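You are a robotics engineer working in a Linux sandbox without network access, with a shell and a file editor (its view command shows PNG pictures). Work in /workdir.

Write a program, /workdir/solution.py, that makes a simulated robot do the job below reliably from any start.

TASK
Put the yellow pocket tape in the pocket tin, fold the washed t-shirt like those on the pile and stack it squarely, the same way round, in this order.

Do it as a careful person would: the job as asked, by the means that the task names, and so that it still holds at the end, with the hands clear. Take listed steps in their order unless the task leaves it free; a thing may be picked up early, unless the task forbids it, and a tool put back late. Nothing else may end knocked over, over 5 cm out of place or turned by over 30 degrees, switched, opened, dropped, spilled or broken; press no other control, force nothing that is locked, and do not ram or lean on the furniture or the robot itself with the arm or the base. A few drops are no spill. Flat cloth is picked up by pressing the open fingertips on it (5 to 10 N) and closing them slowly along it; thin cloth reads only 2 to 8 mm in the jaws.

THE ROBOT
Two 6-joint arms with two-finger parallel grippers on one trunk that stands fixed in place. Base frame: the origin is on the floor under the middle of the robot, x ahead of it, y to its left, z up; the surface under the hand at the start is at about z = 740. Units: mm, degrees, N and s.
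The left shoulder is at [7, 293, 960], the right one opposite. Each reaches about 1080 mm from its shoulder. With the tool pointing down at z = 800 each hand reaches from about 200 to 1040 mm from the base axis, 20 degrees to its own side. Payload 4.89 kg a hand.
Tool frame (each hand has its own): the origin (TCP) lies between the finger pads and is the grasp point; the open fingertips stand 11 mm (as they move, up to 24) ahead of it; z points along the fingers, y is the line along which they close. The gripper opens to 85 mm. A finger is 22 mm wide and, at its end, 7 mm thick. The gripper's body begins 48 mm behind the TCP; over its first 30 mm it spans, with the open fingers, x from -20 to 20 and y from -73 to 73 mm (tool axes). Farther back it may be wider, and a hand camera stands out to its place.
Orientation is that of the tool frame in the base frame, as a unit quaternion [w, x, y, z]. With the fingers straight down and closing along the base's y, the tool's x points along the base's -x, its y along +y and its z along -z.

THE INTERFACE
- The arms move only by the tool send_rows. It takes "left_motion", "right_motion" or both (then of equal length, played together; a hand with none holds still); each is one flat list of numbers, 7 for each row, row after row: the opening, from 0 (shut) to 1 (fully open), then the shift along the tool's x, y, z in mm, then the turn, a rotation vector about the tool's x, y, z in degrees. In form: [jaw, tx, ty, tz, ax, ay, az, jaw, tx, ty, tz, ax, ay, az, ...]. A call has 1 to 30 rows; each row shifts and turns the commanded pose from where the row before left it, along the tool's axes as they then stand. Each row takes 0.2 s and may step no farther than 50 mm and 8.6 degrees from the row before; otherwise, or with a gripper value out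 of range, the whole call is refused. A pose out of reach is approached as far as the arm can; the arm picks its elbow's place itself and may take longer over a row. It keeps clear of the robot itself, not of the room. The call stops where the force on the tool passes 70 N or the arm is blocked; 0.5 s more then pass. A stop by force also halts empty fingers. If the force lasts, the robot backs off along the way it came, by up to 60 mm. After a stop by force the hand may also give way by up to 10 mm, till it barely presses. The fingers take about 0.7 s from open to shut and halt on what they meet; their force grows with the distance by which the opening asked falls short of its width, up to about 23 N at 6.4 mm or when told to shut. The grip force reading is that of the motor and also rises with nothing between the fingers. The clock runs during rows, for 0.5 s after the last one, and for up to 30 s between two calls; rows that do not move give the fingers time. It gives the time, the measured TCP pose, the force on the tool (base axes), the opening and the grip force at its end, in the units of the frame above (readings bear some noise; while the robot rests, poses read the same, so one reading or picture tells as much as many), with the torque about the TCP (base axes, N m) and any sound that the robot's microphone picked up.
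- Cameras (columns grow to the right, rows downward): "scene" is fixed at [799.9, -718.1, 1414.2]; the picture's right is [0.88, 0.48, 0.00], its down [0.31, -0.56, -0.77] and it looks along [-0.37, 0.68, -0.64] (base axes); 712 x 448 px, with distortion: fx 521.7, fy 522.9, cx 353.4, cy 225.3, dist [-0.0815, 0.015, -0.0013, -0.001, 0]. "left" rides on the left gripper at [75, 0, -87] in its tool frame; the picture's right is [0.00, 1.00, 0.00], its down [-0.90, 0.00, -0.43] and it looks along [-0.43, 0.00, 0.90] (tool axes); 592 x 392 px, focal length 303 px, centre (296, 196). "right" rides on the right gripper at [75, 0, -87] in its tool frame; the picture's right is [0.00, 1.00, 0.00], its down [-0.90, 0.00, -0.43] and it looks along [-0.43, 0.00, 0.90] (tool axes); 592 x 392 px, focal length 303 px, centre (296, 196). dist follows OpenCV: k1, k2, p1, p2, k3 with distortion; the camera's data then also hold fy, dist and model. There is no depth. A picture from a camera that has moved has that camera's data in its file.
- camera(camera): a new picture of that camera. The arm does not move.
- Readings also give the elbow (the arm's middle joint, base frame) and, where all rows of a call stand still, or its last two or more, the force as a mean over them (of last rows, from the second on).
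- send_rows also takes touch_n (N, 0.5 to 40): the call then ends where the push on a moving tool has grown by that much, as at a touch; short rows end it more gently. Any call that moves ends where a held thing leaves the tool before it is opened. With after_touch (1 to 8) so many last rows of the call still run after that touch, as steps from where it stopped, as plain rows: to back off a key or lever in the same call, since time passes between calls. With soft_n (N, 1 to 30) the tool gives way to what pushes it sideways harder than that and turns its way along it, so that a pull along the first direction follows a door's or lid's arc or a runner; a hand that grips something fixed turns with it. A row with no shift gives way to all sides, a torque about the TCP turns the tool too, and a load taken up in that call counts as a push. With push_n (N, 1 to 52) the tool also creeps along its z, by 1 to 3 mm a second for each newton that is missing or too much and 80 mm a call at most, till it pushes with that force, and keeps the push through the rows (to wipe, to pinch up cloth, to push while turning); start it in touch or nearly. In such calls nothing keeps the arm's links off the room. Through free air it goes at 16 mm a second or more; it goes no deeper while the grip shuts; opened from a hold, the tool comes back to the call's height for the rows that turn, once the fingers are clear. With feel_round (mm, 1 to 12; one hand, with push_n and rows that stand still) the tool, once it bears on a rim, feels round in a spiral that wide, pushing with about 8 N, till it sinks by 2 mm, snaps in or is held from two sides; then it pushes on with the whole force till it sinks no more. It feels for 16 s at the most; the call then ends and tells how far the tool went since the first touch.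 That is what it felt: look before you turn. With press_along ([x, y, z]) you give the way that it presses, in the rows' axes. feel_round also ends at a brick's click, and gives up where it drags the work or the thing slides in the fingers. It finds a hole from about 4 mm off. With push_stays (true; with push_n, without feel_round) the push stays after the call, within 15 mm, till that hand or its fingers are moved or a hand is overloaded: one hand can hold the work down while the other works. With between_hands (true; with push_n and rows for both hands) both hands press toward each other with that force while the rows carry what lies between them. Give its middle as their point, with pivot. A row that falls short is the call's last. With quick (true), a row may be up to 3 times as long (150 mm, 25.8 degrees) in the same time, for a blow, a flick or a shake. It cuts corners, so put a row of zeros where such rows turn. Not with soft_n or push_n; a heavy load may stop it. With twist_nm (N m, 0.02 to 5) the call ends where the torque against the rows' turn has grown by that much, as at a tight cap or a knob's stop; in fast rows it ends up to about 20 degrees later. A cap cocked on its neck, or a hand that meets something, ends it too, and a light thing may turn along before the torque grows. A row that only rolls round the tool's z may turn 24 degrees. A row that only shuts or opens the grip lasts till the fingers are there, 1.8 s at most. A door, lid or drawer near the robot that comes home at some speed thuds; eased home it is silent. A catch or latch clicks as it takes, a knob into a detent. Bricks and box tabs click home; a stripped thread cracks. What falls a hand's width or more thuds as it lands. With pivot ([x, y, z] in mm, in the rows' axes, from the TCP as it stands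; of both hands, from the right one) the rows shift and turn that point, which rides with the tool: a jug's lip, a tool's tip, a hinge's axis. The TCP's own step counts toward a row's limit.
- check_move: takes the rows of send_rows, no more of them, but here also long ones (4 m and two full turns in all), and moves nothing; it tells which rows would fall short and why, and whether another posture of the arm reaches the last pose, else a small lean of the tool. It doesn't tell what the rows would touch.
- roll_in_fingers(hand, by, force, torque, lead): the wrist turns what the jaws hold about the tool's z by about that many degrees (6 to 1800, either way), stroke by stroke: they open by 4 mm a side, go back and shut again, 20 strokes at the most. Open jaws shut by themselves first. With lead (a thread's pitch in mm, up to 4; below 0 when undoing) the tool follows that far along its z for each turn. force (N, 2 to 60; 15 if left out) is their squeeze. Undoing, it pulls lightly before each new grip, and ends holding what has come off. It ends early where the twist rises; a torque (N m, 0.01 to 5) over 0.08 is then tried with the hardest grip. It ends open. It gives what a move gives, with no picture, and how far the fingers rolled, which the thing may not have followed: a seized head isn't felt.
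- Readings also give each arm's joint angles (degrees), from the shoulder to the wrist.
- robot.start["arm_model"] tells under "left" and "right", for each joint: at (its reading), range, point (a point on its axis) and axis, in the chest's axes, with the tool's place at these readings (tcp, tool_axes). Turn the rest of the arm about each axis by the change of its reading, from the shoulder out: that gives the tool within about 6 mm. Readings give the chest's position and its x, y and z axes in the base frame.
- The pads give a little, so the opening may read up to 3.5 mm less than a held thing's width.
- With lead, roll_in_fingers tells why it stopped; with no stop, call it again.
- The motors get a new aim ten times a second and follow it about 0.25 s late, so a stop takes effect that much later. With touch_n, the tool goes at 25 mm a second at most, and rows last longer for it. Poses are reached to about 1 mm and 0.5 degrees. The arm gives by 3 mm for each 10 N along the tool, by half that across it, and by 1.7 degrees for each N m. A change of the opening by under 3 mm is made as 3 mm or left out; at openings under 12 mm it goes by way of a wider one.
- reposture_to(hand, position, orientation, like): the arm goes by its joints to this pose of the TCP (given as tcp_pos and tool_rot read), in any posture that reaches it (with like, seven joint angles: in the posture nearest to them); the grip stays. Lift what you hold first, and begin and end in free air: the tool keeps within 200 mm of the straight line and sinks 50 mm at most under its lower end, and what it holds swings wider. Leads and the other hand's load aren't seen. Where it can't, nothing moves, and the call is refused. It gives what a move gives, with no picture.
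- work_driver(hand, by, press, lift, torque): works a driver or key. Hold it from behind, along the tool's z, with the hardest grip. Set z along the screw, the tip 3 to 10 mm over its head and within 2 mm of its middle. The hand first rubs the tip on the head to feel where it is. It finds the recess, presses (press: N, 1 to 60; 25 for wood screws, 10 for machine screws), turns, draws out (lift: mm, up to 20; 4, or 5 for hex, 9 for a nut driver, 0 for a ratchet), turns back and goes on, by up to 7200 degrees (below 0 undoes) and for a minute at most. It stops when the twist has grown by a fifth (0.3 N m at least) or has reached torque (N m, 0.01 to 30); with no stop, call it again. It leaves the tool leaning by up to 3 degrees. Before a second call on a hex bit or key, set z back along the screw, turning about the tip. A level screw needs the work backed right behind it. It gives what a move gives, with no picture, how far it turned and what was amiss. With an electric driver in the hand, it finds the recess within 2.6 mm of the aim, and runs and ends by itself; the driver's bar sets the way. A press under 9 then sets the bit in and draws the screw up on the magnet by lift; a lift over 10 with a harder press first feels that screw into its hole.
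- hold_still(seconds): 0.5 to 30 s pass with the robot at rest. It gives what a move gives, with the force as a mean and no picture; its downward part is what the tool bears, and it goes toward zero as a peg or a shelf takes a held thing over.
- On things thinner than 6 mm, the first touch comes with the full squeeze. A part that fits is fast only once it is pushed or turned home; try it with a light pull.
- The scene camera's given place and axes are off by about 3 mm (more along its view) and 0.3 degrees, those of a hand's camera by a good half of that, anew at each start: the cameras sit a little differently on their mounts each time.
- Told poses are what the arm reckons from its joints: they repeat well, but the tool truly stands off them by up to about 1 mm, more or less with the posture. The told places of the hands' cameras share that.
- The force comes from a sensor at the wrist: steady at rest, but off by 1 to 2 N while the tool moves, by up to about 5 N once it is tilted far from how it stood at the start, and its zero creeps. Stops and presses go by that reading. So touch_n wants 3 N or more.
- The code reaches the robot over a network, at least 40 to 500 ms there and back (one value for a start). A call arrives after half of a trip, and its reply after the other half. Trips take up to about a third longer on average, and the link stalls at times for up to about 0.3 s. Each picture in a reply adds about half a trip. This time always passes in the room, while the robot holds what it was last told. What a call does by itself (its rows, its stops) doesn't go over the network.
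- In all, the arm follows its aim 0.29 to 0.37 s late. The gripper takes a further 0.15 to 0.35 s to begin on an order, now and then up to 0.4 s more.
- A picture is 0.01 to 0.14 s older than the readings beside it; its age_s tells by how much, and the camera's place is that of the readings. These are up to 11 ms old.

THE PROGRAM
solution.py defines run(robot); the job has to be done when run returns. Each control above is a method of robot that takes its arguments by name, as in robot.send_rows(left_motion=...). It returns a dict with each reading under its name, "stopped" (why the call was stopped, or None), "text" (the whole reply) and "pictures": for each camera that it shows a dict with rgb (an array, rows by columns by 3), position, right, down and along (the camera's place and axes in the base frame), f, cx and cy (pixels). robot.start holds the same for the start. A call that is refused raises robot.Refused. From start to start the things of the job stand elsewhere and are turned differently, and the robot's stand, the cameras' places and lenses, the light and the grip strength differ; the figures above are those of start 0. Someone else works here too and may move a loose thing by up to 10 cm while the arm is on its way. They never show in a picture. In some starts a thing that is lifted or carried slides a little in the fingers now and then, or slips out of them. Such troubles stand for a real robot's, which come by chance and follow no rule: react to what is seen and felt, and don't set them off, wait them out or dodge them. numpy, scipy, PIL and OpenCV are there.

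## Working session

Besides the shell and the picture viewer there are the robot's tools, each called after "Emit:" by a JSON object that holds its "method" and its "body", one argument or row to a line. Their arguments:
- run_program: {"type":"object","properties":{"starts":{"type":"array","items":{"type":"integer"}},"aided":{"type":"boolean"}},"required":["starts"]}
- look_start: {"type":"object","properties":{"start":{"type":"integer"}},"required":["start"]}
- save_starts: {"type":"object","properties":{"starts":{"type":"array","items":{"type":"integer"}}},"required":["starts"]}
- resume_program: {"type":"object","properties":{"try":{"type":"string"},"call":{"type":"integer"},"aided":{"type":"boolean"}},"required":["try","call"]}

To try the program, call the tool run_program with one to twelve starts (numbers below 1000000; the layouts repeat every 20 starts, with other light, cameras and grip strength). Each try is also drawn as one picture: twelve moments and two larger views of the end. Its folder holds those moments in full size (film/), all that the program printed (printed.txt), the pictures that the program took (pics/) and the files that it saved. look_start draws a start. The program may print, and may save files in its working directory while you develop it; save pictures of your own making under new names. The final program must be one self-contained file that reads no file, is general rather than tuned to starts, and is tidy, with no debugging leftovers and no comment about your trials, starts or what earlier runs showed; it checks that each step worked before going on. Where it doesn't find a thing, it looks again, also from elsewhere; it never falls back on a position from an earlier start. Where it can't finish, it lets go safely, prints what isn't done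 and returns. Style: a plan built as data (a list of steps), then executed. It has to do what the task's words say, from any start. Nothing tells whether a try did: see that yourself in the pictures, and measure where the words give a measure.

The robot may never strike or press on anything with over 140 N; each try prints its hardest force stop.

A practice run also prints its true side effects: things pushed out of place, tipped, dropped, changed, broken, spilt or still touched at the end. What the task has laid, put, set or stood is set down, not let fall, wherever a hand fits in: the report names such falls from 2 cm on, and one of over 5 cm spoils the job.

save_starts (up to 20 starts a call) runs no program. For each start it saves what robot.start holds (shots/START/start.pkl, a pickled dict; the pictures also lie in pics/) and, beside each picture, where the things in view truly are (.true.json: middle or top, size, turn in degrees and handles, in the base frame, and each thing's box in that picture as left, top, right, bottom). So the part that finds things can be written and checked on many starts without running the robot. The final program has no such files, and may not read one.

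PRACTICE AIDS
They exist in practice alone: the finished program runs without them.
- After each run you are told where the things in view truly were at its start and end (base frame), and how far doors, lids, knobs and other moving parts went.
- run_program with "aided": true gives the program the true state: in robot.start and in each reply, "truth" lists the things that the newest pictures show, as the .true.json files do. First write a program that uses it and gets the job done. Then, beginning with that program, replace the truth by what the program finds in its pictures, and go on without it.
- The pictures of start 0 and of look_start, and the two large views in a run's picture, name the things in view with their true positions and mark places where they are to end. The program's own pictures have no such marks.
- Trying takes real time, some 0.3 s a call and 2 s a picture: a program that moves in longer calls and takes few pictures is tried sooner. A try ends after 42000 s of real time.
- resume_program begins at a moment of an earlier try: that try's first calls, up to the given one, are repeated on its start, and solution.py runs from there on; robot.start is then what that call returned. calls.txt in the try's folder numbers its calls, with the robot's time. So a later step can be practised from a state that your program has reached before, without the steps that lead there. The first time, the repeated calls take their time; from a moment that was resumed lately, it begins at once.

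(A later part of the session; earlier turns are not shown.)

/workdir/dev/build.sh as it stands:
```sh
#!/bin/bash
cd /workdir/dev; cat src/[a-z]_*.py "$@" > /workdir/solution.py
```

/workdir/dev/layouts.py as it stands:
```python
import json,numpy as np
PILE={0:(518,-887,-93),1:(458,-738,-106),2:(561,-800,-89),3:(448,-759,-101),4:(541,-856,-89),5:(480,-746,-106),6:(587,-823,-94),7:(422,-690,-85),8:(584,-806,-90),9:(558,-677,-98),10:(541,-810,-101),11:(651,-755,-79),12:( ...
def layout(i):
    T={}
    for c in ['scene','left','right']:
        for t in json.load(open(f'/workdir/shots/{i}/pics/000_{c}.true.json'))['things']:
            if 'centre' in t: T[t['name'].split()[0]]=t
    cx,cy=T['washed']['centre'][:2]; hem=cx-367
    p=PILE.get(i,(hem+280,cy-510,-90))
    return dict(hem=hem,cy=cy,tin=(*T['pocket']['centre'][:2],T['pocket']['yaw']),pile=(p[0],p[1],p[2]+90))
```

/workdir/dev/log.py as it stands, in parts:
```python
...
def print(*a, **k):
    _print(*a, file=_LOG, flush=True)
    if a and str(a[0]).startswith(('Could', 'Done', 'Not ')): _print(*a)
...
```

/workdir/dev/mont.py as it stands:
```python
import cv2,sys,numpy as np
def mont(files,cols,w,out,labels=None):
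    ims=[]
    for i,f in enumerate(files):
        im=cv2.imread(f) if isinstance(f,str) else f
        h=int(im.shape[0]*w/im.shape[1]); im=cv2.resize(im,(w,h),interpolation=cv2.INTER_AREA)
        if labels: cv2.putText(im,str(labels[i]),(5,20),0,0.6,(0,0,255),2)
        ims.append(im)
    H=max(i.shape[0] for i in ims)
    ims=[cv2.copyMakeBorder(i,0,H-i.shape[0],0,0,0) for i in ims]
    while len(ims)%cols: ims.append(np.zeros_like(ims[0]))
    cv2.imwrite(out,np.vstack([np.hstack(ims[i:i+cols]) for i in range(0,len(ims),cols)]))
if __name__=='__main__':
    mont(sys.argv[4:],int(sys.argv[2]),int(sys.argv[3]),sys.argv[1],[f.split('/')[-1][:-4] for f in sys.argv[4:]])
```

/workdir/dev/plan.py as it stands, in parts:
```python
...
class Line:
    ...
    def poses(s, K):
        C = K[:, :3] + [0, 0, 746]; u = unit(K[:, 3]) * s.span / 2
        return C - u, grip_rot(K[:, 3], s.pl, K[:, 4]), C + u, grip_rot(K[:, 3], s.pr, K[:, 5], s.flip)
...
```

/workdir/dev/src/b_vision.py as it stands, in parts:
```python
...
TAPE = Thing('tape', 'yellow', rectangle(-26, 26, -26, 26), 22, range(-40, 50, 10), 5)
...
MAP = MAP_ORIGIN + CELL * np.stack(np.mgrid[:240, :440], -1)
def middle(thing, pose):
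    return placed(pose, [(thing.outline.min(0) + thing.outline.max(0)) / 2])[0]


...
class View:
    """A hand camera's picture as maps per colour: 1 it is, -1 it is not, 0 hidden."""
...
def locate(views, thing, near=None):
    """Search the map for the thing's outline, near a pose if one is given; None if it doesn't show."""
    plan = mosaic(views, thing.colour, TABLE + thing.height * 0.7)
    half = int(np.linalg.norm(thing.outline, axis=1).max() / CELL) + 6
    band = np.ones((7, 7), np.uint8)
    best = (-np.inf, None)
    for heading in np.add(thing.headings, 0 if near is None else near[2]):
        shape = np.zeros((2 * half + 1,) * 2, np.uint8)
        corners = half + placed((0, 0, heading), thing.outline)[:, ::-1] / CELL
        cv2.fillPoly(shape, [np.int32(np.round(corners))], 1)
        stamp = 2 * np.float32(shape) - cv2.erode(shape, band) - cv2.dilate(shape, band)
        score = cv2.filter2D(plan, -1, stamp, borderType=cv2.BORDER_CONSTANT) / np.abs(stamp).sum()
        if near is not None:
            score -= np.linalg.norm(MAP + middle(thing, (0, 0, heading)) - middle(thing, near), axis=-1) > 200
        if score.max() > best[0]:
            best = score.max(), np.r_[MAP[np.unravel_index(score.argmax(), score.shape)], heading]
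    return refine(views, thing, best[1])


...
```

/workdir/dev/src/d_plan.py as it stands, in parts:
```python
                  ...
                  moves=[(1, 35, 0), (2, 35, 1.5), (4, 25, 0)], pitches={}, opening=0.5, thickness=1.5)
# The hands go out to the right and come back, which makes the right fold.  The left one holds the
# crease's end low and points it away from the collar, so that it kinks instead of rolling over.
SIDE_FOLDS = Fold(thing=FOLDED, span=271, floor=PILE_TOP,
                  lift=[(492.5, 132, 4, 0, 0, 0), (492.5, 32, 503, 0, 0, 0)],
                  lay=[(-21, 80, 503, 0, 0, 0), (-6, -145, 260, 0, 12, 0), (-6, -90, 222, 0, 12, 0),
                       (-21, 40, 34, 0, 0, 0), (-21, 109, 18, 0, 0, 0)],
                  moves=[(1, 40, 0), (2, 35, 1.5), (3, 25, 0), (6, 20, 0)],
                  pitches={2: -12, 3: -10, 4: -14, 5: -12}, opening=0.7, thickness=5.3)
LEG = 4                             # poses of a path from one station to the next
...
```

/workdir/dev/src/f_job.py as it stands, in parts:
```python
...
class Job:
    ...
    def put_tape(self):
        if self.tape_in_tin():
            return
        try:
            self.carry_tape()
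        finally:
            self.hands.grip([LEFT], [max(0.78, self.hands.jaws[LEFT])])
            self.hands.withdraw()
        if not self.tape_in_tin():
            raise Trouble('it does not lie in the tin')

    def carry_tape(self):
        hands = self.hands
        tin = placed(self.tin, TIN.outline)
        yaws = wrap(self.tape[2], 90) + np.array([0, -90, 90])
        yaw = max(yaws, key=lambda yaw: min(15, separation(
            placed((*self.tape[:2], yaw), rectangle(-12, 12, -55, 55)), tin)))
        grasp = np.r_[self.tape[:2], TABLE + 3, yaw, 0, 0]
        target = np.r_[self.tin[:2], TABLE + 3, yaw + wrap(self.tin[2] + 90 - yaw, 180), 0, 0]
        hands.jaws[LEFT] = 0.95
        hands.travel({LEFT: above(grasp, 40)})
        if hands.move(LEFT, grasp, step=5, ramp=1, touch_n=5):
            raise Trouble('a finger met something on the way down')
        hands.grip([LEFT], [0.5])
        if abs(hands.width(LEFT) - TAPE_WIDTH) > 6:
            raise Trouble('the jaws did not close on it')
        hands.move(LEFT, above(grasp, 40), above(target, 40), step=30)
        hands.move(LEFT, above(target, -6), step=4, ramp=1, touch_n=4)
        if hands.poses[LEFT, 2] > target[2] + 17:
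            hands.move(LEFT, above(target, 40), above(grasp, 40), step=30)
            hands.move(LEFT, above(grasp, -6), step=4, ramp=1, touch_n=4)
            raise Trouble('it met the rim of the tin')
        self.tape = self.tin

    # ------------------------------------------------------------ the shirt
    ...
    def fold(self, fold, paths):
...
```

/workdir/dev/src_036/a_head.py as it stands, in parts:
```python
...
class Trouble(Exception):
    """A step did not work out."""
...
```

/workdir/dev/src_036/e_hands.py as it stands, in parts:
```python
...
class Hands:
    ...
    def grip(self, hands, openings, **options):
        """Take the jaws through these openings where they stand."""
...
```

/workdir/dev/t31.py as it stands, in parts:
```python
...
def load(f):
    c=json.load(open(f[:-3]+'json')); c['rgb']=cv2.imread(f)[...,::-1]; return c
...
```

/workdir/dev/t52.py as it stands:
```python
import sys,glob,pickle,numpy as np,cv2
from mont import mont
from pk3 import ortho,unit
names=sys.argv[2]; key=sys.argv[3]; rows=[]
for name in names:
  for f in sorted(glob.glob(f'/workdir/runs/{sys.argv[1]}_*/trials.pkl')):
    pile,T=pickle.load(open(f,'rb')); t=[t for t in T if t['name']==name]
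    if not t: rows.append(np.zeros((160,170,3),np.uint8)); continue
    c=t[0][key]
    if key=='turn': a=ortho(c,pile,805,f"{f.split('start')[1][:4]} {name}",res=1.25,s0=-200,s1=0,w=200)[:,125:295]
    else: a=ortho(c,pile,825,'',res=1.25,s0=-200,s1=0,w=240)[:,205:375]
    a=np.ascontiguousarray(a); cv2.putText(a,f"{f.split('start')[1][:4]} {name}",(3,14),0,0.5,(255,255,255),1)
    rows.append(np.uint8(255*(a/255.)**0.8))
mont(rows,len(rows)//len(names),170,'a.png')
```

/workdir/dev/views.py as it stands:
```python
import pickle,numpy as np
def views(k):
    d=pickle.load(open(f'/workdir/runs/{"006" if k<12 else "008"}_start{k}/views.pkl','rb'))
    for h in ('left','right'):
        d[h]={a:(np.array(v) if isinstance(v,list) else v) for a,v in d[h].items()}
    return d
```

View /workdir/dev/b.png

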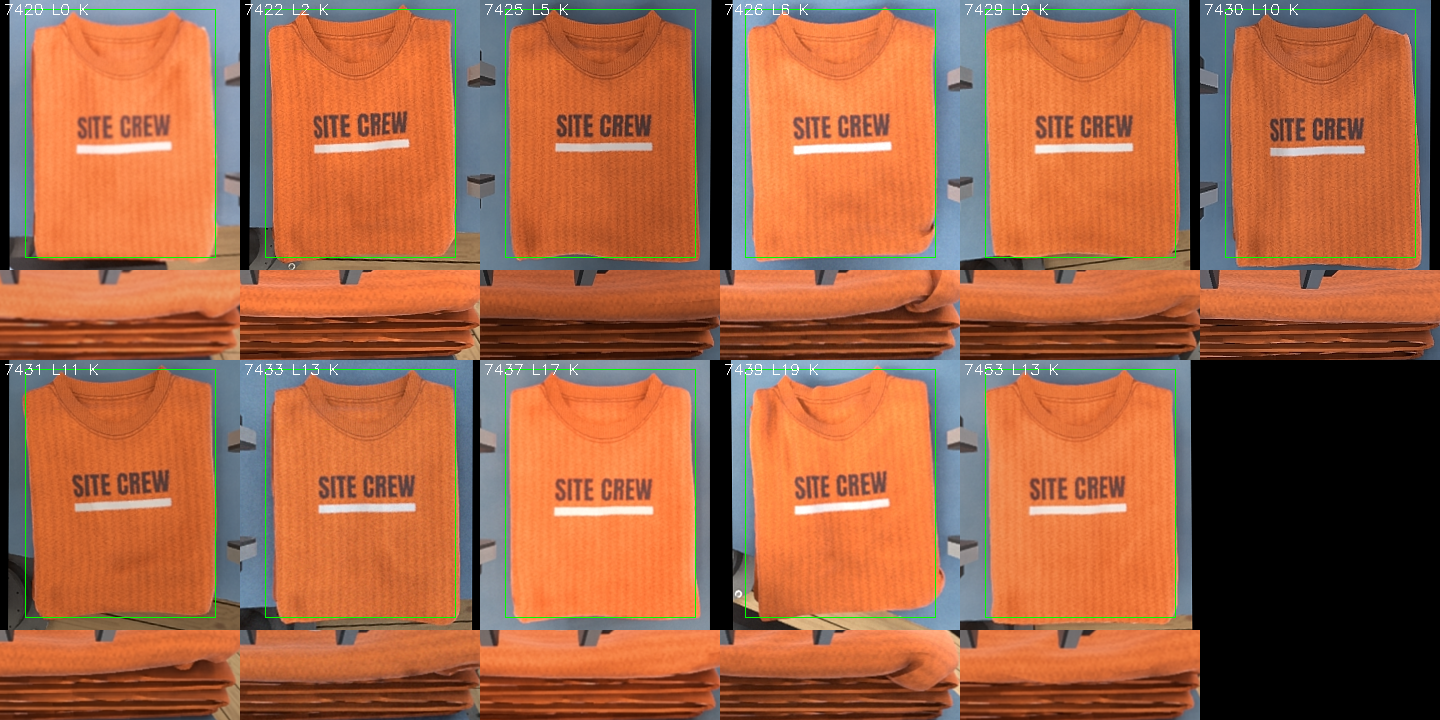

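View /workdir/dev/a.png

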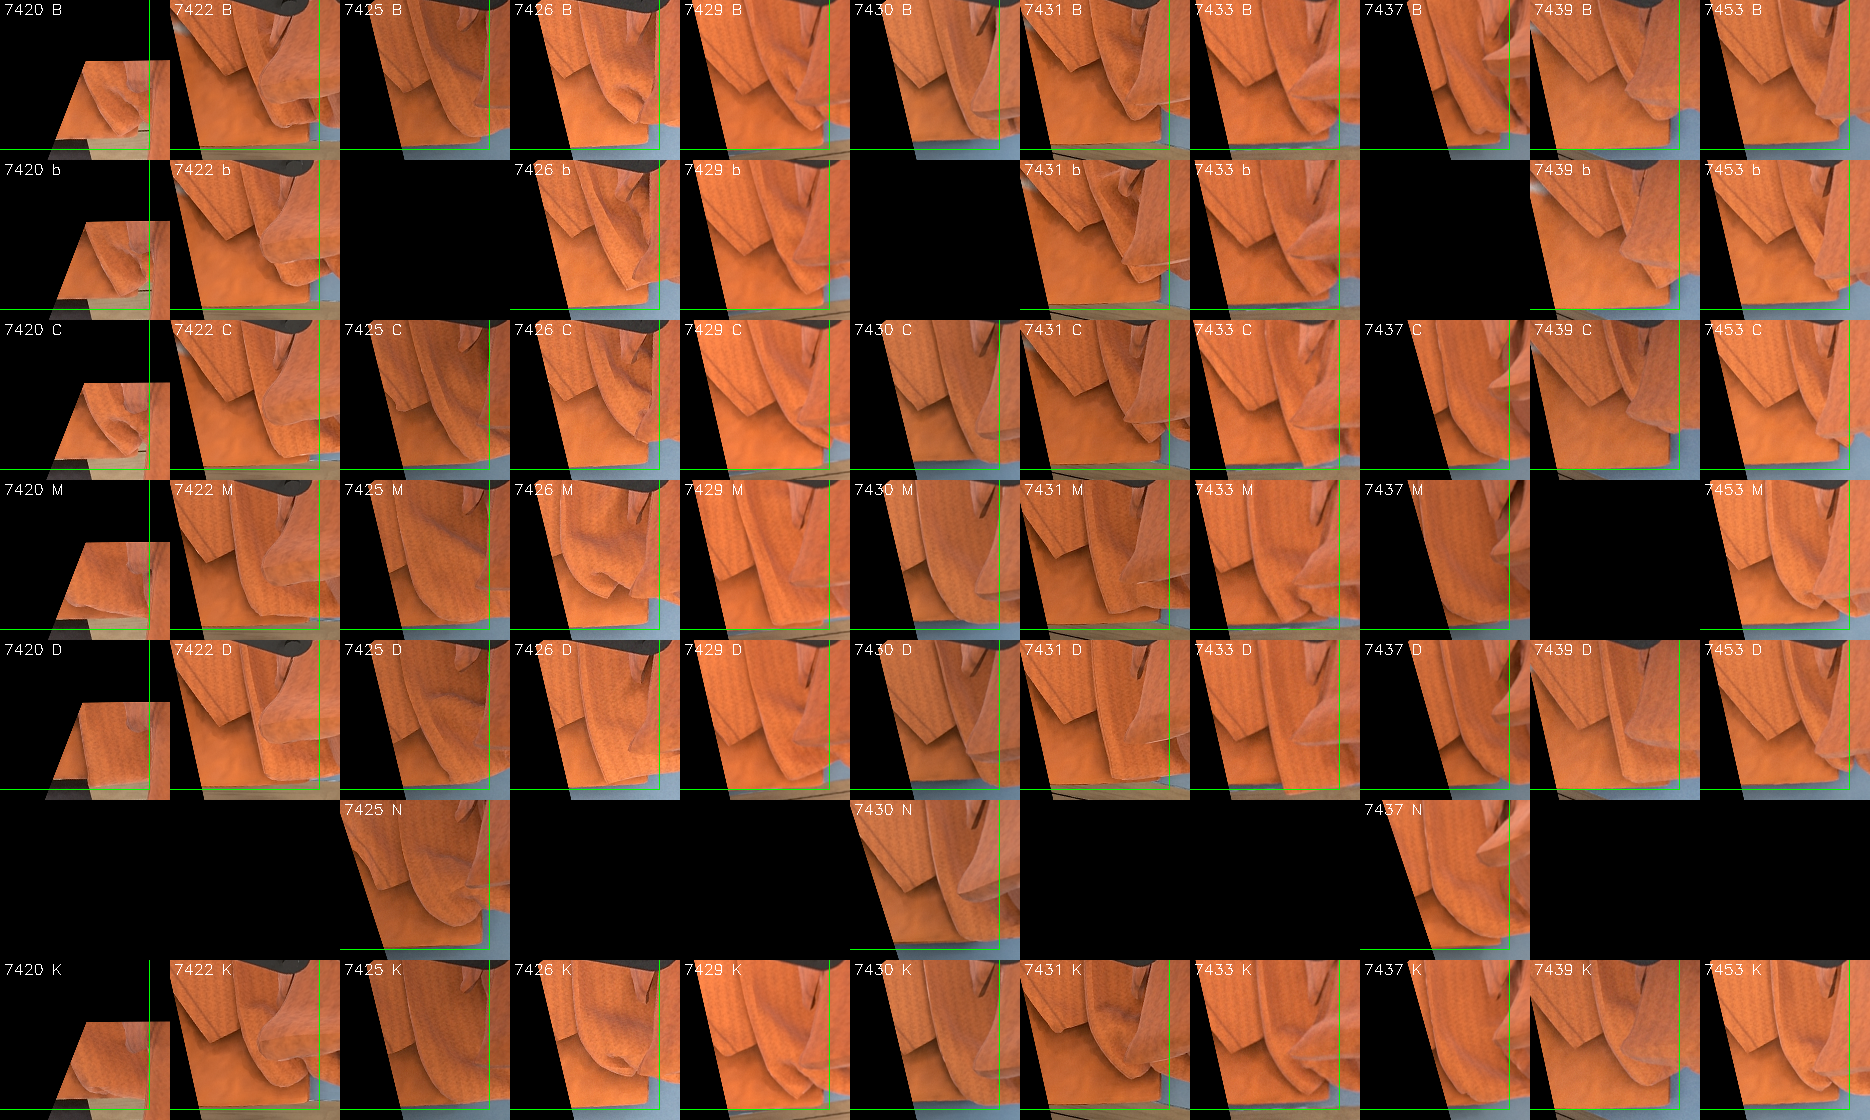

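```bash
cd /workdir/dev; export OMP_NUM_THREADS=1; python t52.py 038 BCMDK left; grep -v '^ *[0-9.]* (' ../runs/038_start7424/log.txt | cut -c1-200 | head -50; grep -n 'carry_tape\|put_tape' ../runs/038_start7424/log.txt | cut -c1-250 | head -24; ls ../runs/038_start7424/pics/*left.png | xargs -n1 basename | tr '\n' ' '
```

```text
   found tape [402.5 119.7 -23.9] shift None []
   found tin [665.5 159.7  18. ] shift None []
   found shirt [ 337.6 -289.    -0.1] shift None 
   found pile [ 541.9 -852.5    1.1] shift None []
   found tin [658.6 159.2  17.4] shift [-6.7  1.6 -0.6] []
   found tape [399.3 118.2 -22.9] shift [-2.3 -2.7  1. ] []
Could not put the tape in the tin: stopped in row 12 (left hand): the held thing left the tool; the commanded pose is now the measured one.
   found tin [658.5 159.4  17.5] shift [-0.   0.2  0.1] []
   found tape None shift None []
   found tape None shift None []
   found tape None shift None []
   found tape None shift None []
Could not put the tape in the tin: the tape is not to be seen.
   found tin [658.8 159.4  17.6] shift [ 0.3 -0.   0.1] []
   found tape None shift None []
   found tape None shift None []
   found tape None shift None []
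   found tape None shift None []
Could not put the tape in the tin: the tape is not to be seen.
   found tin [659.  159.4  17.5] shift [ 0.1 -0.1 -0.1] []
   found tape None shift None []
   found tape None shift None []
   found tape None shift None []
   found tape None shift None []
Could not put the tape in the tin: the tape is not to be seen.
   found tin [659.  159.2  17.5] shift [ 0.  -0.2 -0. ] []
   found tape None shift None []
   found tape None shift None []
   found tape None shift None []
   found tape None shift None []
Could not put the tape in the tin: the tape is not to be seen.
Not done: put the tape in the tin; fold the shirt across; check the cross fold; slide the pile within reach of both hands; fold the sides under, onto the pile; check the stack.
7: 12.2 (  30) travel<look<find<tape_in_tin<put_tape    | [682 112 996 -72  -4  11] F[ 0  0 -1] w85.1 | [ 450 -679  999    0    0    0] F[0 0 0] w85.1 
9: 15.7 (  43) travel<look<find<tape_in_tin<put_tape    | [ 382   74  895 -114    5   11] F[ 0  0 -1] w85.1 | [ 450 -681 1000    0    0    0] F[0 0 0] w85.1 
11: 20.2 (  56) travel<carry_tape<put_tape               | [399 119 783 -23   0   0] F[1 0 1] w81.1 | [ 450 -681 1000    0    0    0] F[0 0 0] w85.1 
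12: 22.9 (  61) move<carry_tape<put_tape                 | [400 118 742 -23   0   0] F[0 0 0] w81.1 
13: 24.3 (  65) grip<carry_tape<put_tape                 | [400 118 742 -22   0   0] F[0 0 2] w52.1 
14: 27.4 (  73) move<carry_tape<put_tape                 | [658 158 785 -73   0   0] F[0 0 0] w42.4 stopped in row 12 (left hand): the held thing left the tool; the commanded pose is now the measured one
15: 29.0 (  78) grip<put_tape                            | [659 158 785 -73   0   0] F[0 0 0] w66.3 
16: 30.6 (  82) withdraw<put_tape                        | [658 158 845 -73   0   0] F[0 0 0] w66.3 | [ 450 -681 1000    0    0    0] F[ 0  0 -1] w85.1 
18: 32.6 (  87) travel<look<find<tape_in_tin<put_tape    | [674 111 996 -73  -4  11] F[ 0  0 -1] w66.3 | [ 450 -681 1000    0    0    0] F[0 0 0] w85.1 
20: 36.2 (  98) travel<look<find<tape_in_tin<put_tape    | [ 379   73  896 -113    5   11] F[ 0  0 -1] w66.3 | [ 450 -679 1000    0    0    0] F[0 0 0] w85.1 
22: 42.0 ( 112) travel<look<find<tape_in_tin<put_tape    | [ 441  149 1046   37  -10   -7] F[ 1 -1  0] w66.3 | [ 450 -679 1000    0    0    0] F[0 0 0] w85.1 
24: 45.4 ( 122) travel<look<find<tape_in_tin<put_tape    | [ 445  -52 1046  -23  -11    5] F[ 0  0 -1] w66.3 | [ 450 -680 1000    0    0    0] F[-1  0  0] w85.1 
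26: 48.7 ( 131) travel<look<find<tape_in_tin<put_tape    | [ 407  218 1045  -83   -2   12] F[ 0  0 -1] w66.3 | [ 450 -680 1000    0    0    0] F[0 0 0] w85.1 
29: 51.7 ( 142) travel<look<find<tape_in_tin<put_tape    | [673 109 996 -73  -4  11] F[ 0 -1 -1] w66.3 | [ 450 -680 1000    0    0    0] F[0 0 0] w85.1 
31: 55.3 ( 155) travel<look<find<tape_in_tin<put_tape    | [ 379   73  896 -113    5   11] F[ 0  0 -1] w66.3 | [ 450 -680 1000    0    0    0] F[0 0 0] w85.1 
33: 61.1 ( 172) travel<look<find<tape_in_tin<put_tape    | [ 440  148 1046   37  -10   -7] F[ 1 -1  0] w66.3 | [ 450 -680 1000    0    0    0] F[ 0  0 -1] w85.1 
35: 64.5 ( 182) travel<look<find<tape_in_tin<put_tape    | [ 446  -52 1046  -23  -11    5] F[1 0 0] w66.3 | [ 450 -680 1000    0    0    0] F[0 0 0] w85.1 
37: 67.9 ( 193) travel<look<find<tape_in_tin<put_tape    | [ 406  219 1046  -83   -1   12] F[ 1  0 -1] w66.3 | [ 450 -680 1000    0    0    0] F[-1  0  0] w85.1 
40: 71.1 ( 204) travel<look<find<tape_in_tin<put_tape    | [674 111 994 -73  -4  12] F[ 1  1 -1] w66.3 | [ 450 -680 1000    0    0    0] F[0 0 0] w85.1 
42: 74.7 ( 215) travel<look<find<tape_in_tin<put_tape    | [ 381   71  895 -113    5   11] F[ 0  0 -1] w66.3 | [ 449 -680 1000    0    0    0] F[ 0 -1  0] w85.1 
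44: 80.6 ( 235) travel<look<find<tape_in_tin<put_tape    | [ 440  148 1046   37  -10   -7] F[ 1 -1  0] w66.3 | [ 450 -679 1000    0    0    0] F[0 0 0] w85.1 
46: 84.0 ( 246) travel<look<find<tape_in_tin<put_tape    | [ 444  -51 1044  -23  -11    5] F[1 0 0] w66.3 | [ 450 -680 1000    0    0    0] F[0 0 0] w85.1 
48: 87.2 ( 257) travel<look<find<tape_in_tin<put_tape    | [ 406  218 1046  -83   -1   12] F[ 1  0 -1] w66.3 | [ 451 -680 1000    0    0    0] F[ 0 -1  0] w85.1 
51: 90.4 ( 269) travel<look<find<tape_in_tin<put_tape    | [674 112 995 -73  -4  12] F[ 0  1 -1] w66.3 | [ 451 -680 1000    0    0    0] F[ 0 -1  0] w85.1 
000_left.png 002_left.png 006_left.png 010_left.png 012_left.png 023_left.png 025_left.png 028_left.png 030_left.png 033_left.png 035_left.png 038_left.png 041_left.png 043_left.png 046_left.png 048_left.png 051_left.png 054_left.png 056_left.png 059_left.png 061_left.png 064_left.png 067_left.png 069_left.png 072_left.png 
```

View /workdir/dev/a.png

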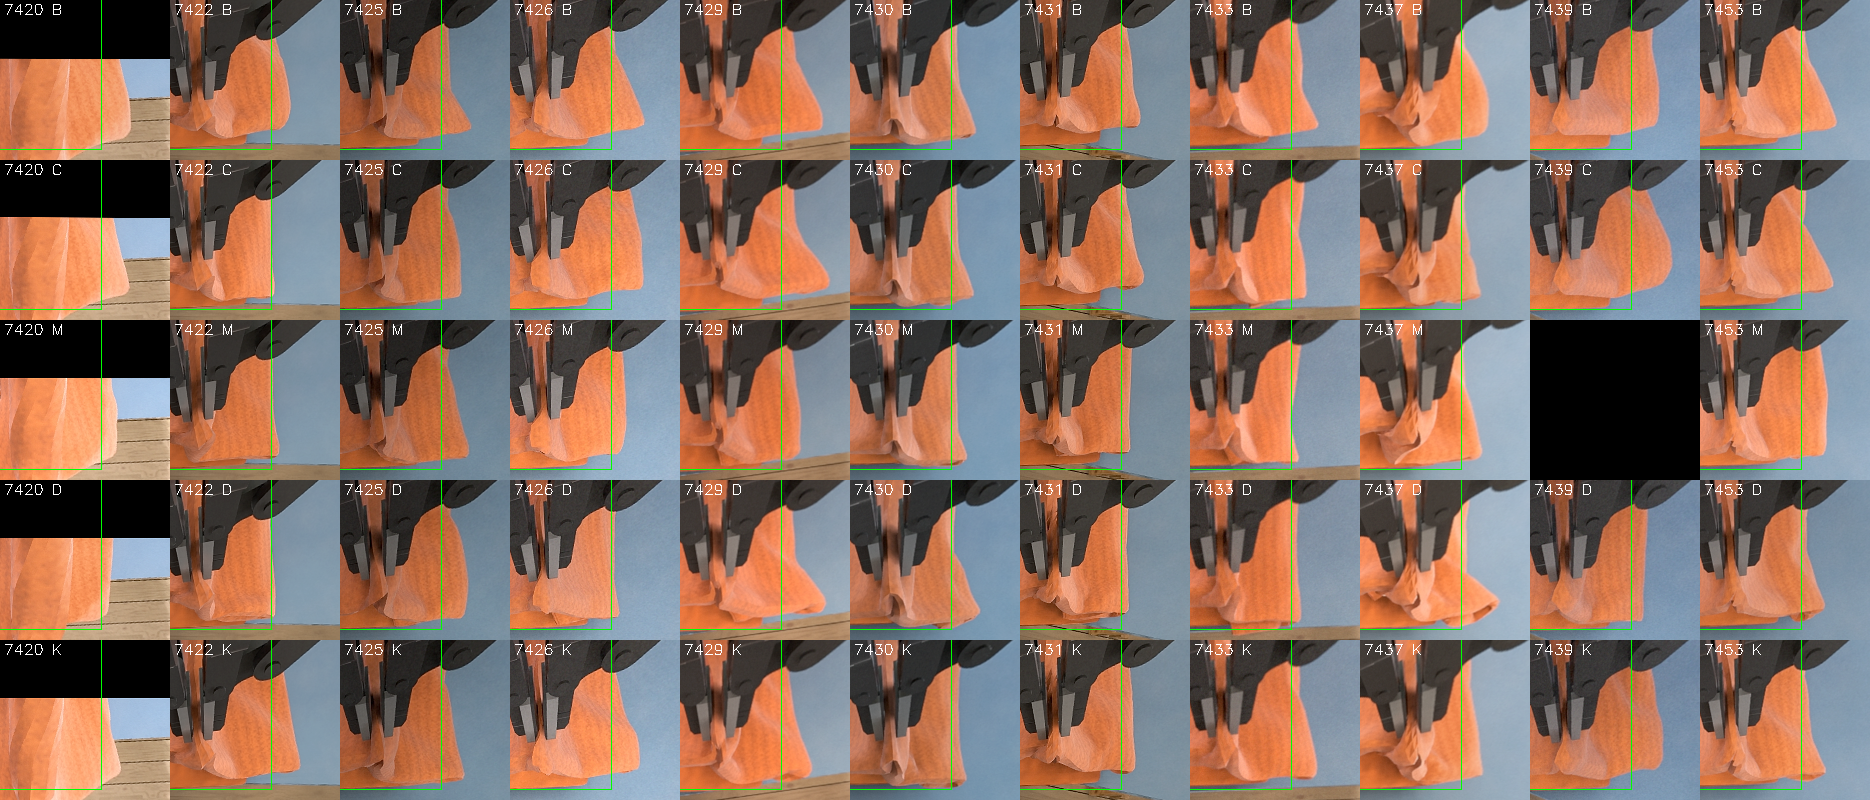

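```bash
cd /workdir/dev; export OMP_NUM_THREADS=1; cp -r src src_038; python - <<'E'
def rep(f,a,b):
    s=open(f).read(); assert s.count(a)==1,(f,a); open(f,'w').write(s.replace(a,b))
rep('src/d_plan.py','''# The hands go out to the right and come back, which makes the right fold.  The left one holds the
# crease's end low and points it away from the collar, so that it kinks instead of rolling over.
''','''# The hands go out to the right and come back, which makes the right fold.  The stiff crease hangs
# curled to the right, so the left hand lags as it lands and draws it out before it sinks.
''')
rep('src/d_plan.py','''                  lay=[(-21, 80, 503, 0, 0, 0), (-6, -145, 260, 0, 12, 0), (-6, -90, 222, 0, 12, 0),
                       (-21, 40, 34, 0, 0, 0), (-21, 109, 18, 0, 0, 0)],
                  moves=[(1, 40, 0), (2, 35, 1.5), (3, 25, 0), (6, 20, 0)],
                  pitches={2: -12, 3: -10, 4: -14, 5: -12}, opening=0.7, thickness=5.3)''',
'''                  lay=[(-21, 102, 503, -20, 0, 0), (-15, 17, 385, -23, 0, 0), (-8, -115, 318, -5, -6, 0),
                       (-6, -145, 260, 0, 12, 0), (-6, -90, 222, 0, 12, 0), (-21, 40, 34, 0, 0, 0),
                       (-21, 109, 18, 0, 0, 0)],
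                  moves=[(1, 40, 0), (2, 35, 1.5), (5, 25, 0), (8, 20, 0)],
                  pitches={2: -12, 3: -12, 4: -9, 5: -9, 6: -13, 7: -12}, opening=0.7, thickness=5.3)''')
rep('src/b_vision.py','''            score -= np.linalg.norm(MAP + middle(thing, (0, 0, heading)) - middle(thing, near), axis=-1) > 200
''','''            away = np.linalg.norm(MAP + middle(thing, (0, 0, heading)) - middle(thing, near), axis=-1)
            score -= 0.3 * (away > 200)
''')
rep('src/b_vision.py','''"""Search the map for the thing's outline, near a pose if one is given; None if it doesn't show."""''','''"""Search the map for the thing's outline, by preference near a given pose; None if it doesn't show."""''')
rep('src/f_job.py','''        finally:
            self.hands.grip([LEFT], [max(0.78, self.hands.jaws[LEFT])])
''','''        finally:
            if self.hands.jaws[LEFT] < 0.6:         # it is where the hand has brought it, or lost it
                self.tape = self.hands.poses[LEFT, [0, 1, 3]]
            self.hands.grip([LEFT], [max(0.78, self.hands.jaws[LEFT])])
''')
rep('src/f_job.py','''            raise Trouble('it met the rim of the tin')
        self.tape = self.tin
''','''            raise Trouble('it met the rim of the tin')
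''')
E
cat test_plan.py; cat > t53.py <<'E'
import glob,json,numpy as np
from PIL import Image
exec(''.join(open(f'/workdir/dev/src/{f}.py').read() for f in ('a_head','b_vision')))
def pic(j):
    J=json.load(open(j)); J['rgb']=np.array(Image.open(j[:-4]+'png').convert('RGB')); return View(J)
V=[pic(f'/workdir/runs/038_start7424/pics/{k}_left.json') for k in ('025','028','030','033')]
for n in range(1,5): print(n,locate(V[:n],TAPE,np.array([399.3,118.2,-22.9])))
print(locate([pic('/workdir/runs/038_start7424/pics/023_left.json')],TAPE,np.array([658,158,-73.])))
E
python t53.py; (python test_plan.py 0 1 2 3 4 5 6 7 8 9 > o0.txt 2>&1 &) ; timeout 550 python test_plan.py 10 11 12 13 14 15 16 17 18 19 > o1.txt 2>&1; sleep 60; cat o0.txt o1.txt
```

```text
import sys,pickle,time
exec(''.join(open(f'/workdir/dev/src/{f}.py').read() for f in ('a_head','b_vision','c_arm','d_plan')))
from layouts import layout
np.set_printoptions(linewidth=200,suppress=True)
def rand(k):
    g=np.random.default_rng(k); hem=g.choice([238,288,338,388],p=[.3,.3,.3,.1]); cy=g.choice([-140,-190,-240,-290,-340],p=[.15,.3,.3,.15,.1]); u=g.uniform
    return dict(hem=float(hem),cy=float(cy),tin=(hem+u(170,350),cy+u(325,500),u(-36,36)),pile=(hem+u(175,320),cy-u(475,590),u(-20,20)))
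_pf=plan_fold; N=[0]
def plan_fold(*a): N[0]+=1; return _pf(*a)
for k in map(int,sys.argv[1:]):
    L=layout(k) if k<20 else rand(k); t0=time.time(); N[0]=0
    shirt=np.array([L['hem'],L['cy'],0.]); pile=np.array(L['pile'],float); far=L['hem']+757; tin=np.array(L['tin'],float)
    try: cross,place,spot=plan_layout(shirt,tin,pile,Edges(L['hem']-35,far,L['cy']+735))
    except Trouble as e: print(k,{a:np.round(b).tolist() for a,b in L.items()},'none',N[0]//2,flush=True); continue
    n=N[0]//2; t=time.time()-t0; sides=plan_fold(SIDE_FOLDS,place,spot,spot,far)[0]; r=relative(pile,spot); A=placed(place,FOLDED_AREA)
    print(k,'half',np.round(middle(FOLDED,place)),place[2],'left %.0f skew %.0f'%(r[1],np.degrees(np.arctan2(-r[0],r[1]))),'spot',np.round(spot),'min',[round(margins(with_ends(P),far,q).min()) for P,q in ((cross[0],pile),(sides,spot))],'clear %.0f %.0f'%(separation(A,placed(tin,TIN.outline)),separation(A,swept_by(pile,spot))),'lean',[(int(q[4:]@unit(spot[2])),int(q[4:]@unit(spot[2]+90))) for q in sides[8:21:4,0]],'flip %.0f'%(sides[8,0,3]-spot[2]),'n',n,'t %.0f'%t,flush=True)
1 None
2 None
3 [647.97877516 174.60170056 -65.52397551]
4 [647.06878552 170.87612097 -62.52226036]
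[643.62222886 168.18846221 -64.36436334]
0 half [ 766. -255.] 16.0 left 400 skew 20 spot [ 394. -480.   -3.] min [25, 24] clear 3 -9 lean [(-23, -29), (-24, -26), (-13, -50), (-8, -56)] flip -199 n 1 t 6
1 half [606. -53.] -88.0 left 320 skew 20 spot [ 434. -398.  -16.] min [25, 18] clear 19 18 lean [(-24, -32), (-22, -21), (-11, -31), (-8, -31)] flip -20 n 14 t 26
2 half [572. -69.] -88.0 left 360 skew 20 spot [ 424. -442.    1.] min [25, 24] clear 33 32 lean [(-21, -24), (-22, -21), (-12, -44), (-8, -48)] flip -20 n 2 t 6
3 half [718. -25.] -16.0 left 280 skew 12 spot [ 443. -473.  -11.] min [25, 24] clear 30 37 lean [(-27, -39), (-27, -34), (-13, -50), (-8, -54)] flip -20 n 1 t 6
4 half [ 818. -271.] 16.0 left 400 skew 16 spot [ 419. -458.    1.] min [25, 22] clear 101 10 lean [(-22, -26), (-23, -23), (-13, -47), (-8, -53)] flip -21 n 4 t 19
5 half [582. -53.] -88.0 left 300 skew 24 spot [ 434. -421.  -16.] min [25, 18] clear 31 33 lean [(-26, -36), (-24, -26), (-12, -36), (-8, -36)] flip -20 n 20 t 32
6 half [ 560. -117.] -88.0 left 340 skew 24 spot [ 460. -473.   -4.] min [25, 19] clear 5 18 lean [(-25, -35), (-26, -32), (-13, -55), (-6, -58)] flip -20 n 4 t 7
7 half [610. -37.] -72.0 left 260 skew -4 spot [ 417. -429.    5.] min [25, 24] clear 20 25 lean [(-20, -21), (-20, -18), (-12, -41), (-9, -46)] flip -20 n 1 t 5
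10 half [574. -53.] -80.0 left 320 skew 24 spot [ 462. -469.  -11.] min [25, 19] clear 45 59 lean [(-27, -42), (-28, -36), (-13, -51), (-8, -55)] flip -20 n 12 t 22
11 half [612. -21.] -88.0 left 380 skew 12 spot [ 499. -397.   11.] min [21, 25] clear 8 5 lean [(-20, -22), (-21, -19), (-12, -43), (-8, -48)] flip -20 n 1 t 4
12 half [ 804. -146.] 8.0 left 380 skew 8 spot [ 408. -429.    3.] min [25, 21] clear 29 22 lean [(-20, -21), (-20, -17), (-12, -40), (-9, -44)] flip -200 n 1 t 7
13 half [586. -69.] -88.0 left 160 skew 12 spot [ 485. -446.   -3.] min [25, 19] clear 23 39 lean [(-24, -33), (-25, -29), (-13, -50), (-8, -55)] flip -20 n 1 t 4
14 half [593. -53.] -104.0 left 360 skew -0 spot [ 491. -428.    4.] min [25, 18] clear 11 12 lean [(-22, -27), (-23, -24), (-13, -47), (-8, -53)] flip -20 n 1 t 3
15 half [598.  11.] -80.0 left 240 skew 0 spot [ 469. -410.    6.] min [25, 25] clear 82 63 lean [(-20, -22), (-21, -20), (-12, -42), (-8, -46)] flip -20 n 2 t 6
16 half [612. -21.] -80.0 left 300 skew -8 spot [ 606. -404.   -6.] min [25, 19] clear 29 28 lean [(-30, -51), (-32, -46), (-13, -55), (-8, -56)] flip -20 n 4 t 9
17 half [600. -85.] -80.0 left 440 skew 20 spot [ 592. -459.  -13.] min [25, 12] clear -3 -2 lean [(-23, -58), (-27, -54), (-7, -62), (0, -60)] flip -20 n 3 t 7
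18 half [ 550. -101.] -88.0 left 340 skew 16 spot [ 507. -437.    1.] min [25, 23] clear -0 -4 lean [(-24, -32), (-25, -28), (-13, -51), (-8, -56)] flip -20 n 2 t 5
19 half [ 816. -100.] 0.0 left 460 skew 4 spot [ 411. -409.   21.] min [25, 20] clear 23 8 lean [(-19, -17), (-19, -14), (-12, -43), (-8, -50)] flip -20 n 2 t 10
```

```bash
cd /workdir/dev; export OMP_NUM_THREADS=1; sed -i 's/pitches={2: -12, 3: -12, 4: -9, 5: -9, 6: -13, 7: -12}/pitches={2: 3, 3: 3, 4: -4, 5: -9, 6: -13, 7: -12}/' src/d_plan.py; pkill -f test_plan; python test_plan.py 0 1 2 3 4 5 6 7 8 > o0.txt 2>&1 & timeout 550 python test_plan.py 9 10 11 12 13 14 15 16 17 18 19 > o1.txt 2>&1; wait; cat o0.txt o1.txt
```

```text
0 half [ 766. -255.] 16.0 left 400 skew 20 spot [ 394. -480.   -3.] min [25, 17] clear 3 -9 lean [(-5, -24), (-5, -21), (-8, -48), (-8, -56)] flip -200 n 3 t 15
1 half [570. -69.] -88.0 left 280 skew -0 spot [ 535. -469.  -16.] min [25, 19] clear 34 37 lean [(-13, -46), (-13, -39), (-9, -59), (-5, -58)] flip -20 n 1 t 5
2 half [572. -69.] -88.0 left 360 skew 20 spot [ 424. -442.    1.] min [25, 22] clear 33 32 lean [(-4, -20), (-5, -19), (-7, -42), (-8, -48)] flip -20 n 2 t 7
3 half [718. -25.] -16.0 left 280 skew 12 spot [ 443. -473.  -11.] min [25, 24] clear 30 37 lean [(-7, -28), (-6, -23), (-8, -47), (-8, -54)] flip -21 n 1 t 6
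4 half [ 806. -207.] 16.0 left 400 skew 16 spot [ 419. -458.    1.] min [25, 25] clear 36 17 lean [(-7, -29), (-5, -19), (-8, -46), (-8, -53)] flip -22 n 1 t 6
5 half [582. -53.] -88.0 left 280 skew 8 spot [ 519. -466.  -16.] min [25, 21] clear 31 56 lean [(-12, -43), (-11, -35), (-8, -54), (-7, -57)] flip -20 n 2 t 7
6 half [ 572. -117.] -88.0 left 360 skew 16 spot [ 509. -457.   -4.] min [25, 19] clear 5 -1 lean [(-7, -30), (-9, -31), (-8, -54), (-6, -58)] flip -20 n 3 t 10
7 half [610. -37.] -72.0 left 260 skew -12 spot [ 454. -426.    5.] min [25, 23] clear 20 25 lean [(-4, -20), (-7, -24), (-7, -43), (-9, -49)] flip -20 n 2 t 7
8 half [785. 219.] -104.0 left 380 skew 8 spot [ 531. -426.    0.] min [21, 23] clear -7 306 lean [(-6, -26), (-6, -22), (-8, -48), (-8, -56)] flip -20 n 10 t 21
9 half [574. -85.] -88.0 left 220 skew 12 spot [ 542. -453.   -8.] min [25, 18] clear 17 20 lean [(-9, -35), (-9, -30), (-8, -56), (-5, -59)] flip -20 n 1 t 4
10 half [603. -53.] -104.0 left 380 skew 4 spot [ 587. -432.  -11.] min [25, 19] clear 34 34 lean [(-12, -43), (-11, -35), (-8, -56), (-6, -58)] flip -20 n 2 t 7
11 half [612. -21.] -88.0 left 380 skew 12 spot [ 499. -397.   11.] min [21, 23] clear 8 5 lean [(-3, -19), (-3, -16), (-7, -42), (-8, -48)] flip -20 n 1 t 4
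12 half [ 804. -146.] 8.0 left 420 skew 8 spot [ 400. -390.    3.] min [25, 23] clear 29 22 lean [(0, -11), (0, -7), (-6, -30), (-8, -34)] flip -200 n 2 t 14
13 half [586. -69.] -88.0 left 160 skew 12 spot [ 485. -446.   -3.] min [25, 24] clear 23 39 lean [(-6, -25), (-6, -21), (-8, -47), (-8, -55)] flip -20 n 1 t 5
14 half [593. -53.] -104.0 left 360 skew -0 spot [ 491. -428.    4.] min [25, 23] clear 11 12 lean [(-5, -22), (-6, -22), (-8, -46), (-8, -53)] flip -20 n 1 t 4
15 half [598.  11.] -80.0 left 240 skew 0 spot [ 469. -410.    6.] min [25, 22] clear 82 63 lean [(-3, -18), (-3, -15), (-7, -41), (-8, -46)] flip -20 n 2 t 7
16 half [598. -37.] -88.0 left 280 skew -0 spot [ 562. -420.   -6.] min [25, 25] clear 49 38 lean [(-8, -31), (-7, -25), (-8, -49), (-8, -55)] flip -20 n 2 t 8
17 half [ 574. -101.] -88.0 left 420 skew 24 spot [ 561. -473.  -13.] min [25, 12] clear 3 14 lean [(-14, -48), (-14, -42), (-5, -61), (0, -60)] flip -20 n 3 t 7
18 half [ 550. -101.] -88.0 left 340 skew 16 spot [ 507. -437.    1.] min [25, 23] clear -0 -4 lean [(-6, -25), (-6, -22), (-8, -49), (-8, -56)] flip -20 n 2 t 6
19 half [ 816. -100.] 0.0 left 460 skew 4 spot [ 411. -409.   21.] min [25, 19] clear 23 8 lean [(-3, -19), (-3, -16), (-7, -43), (-8, -50)] flip -21 n 2 t 12
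```

```bash
cd /workdir/dev; export OMP_NUM_THREADS=1; ./build.sh; for n in 7445 7448; do (timeout 550 python mockfull.py $n | tail -4) & done; wait; ls ../runs/038_start7425 ../runs/038_start7425/film; ls ../runs/038_start7425/pics | tail -8; tail -5 ../runs/038_start7425/calls.txt | cut -c1-200; python -m pyflakes ../solution.py 2>&1 | head; awk 'length>120' ../solution.py | wc -l
```

```text
Done.
layout 7445 time 168 calls 54 cpu 9
Done.
layout 7448 time 176 calls 54 cpu 15
../runs/038_start7425:
calls.txt
film
film.png
log.txt
pics
printed.txt
solution.py
stack.pkl
trials.pkl

../runs/038_start7425/film:
00_0s.png
01_24s.png
02_61s.png
03_79s.png
04_94s.png
05_115s.png
06_157s.png
07_189s.png
08_203s.png
09_231s.png
10_260s.png
11_299s.png
128_left.json
128_left.png
135_right.json
135_right.png
137_right.json
137_right.png
147_right.json
147_right.png
119 287.5 s send_rows
120 288.7 s send_rows
121 293.1 s send_rows
122 293.3 s camera
123 298.7 s send_rows
python3.13: No module named pyflakes
0
```

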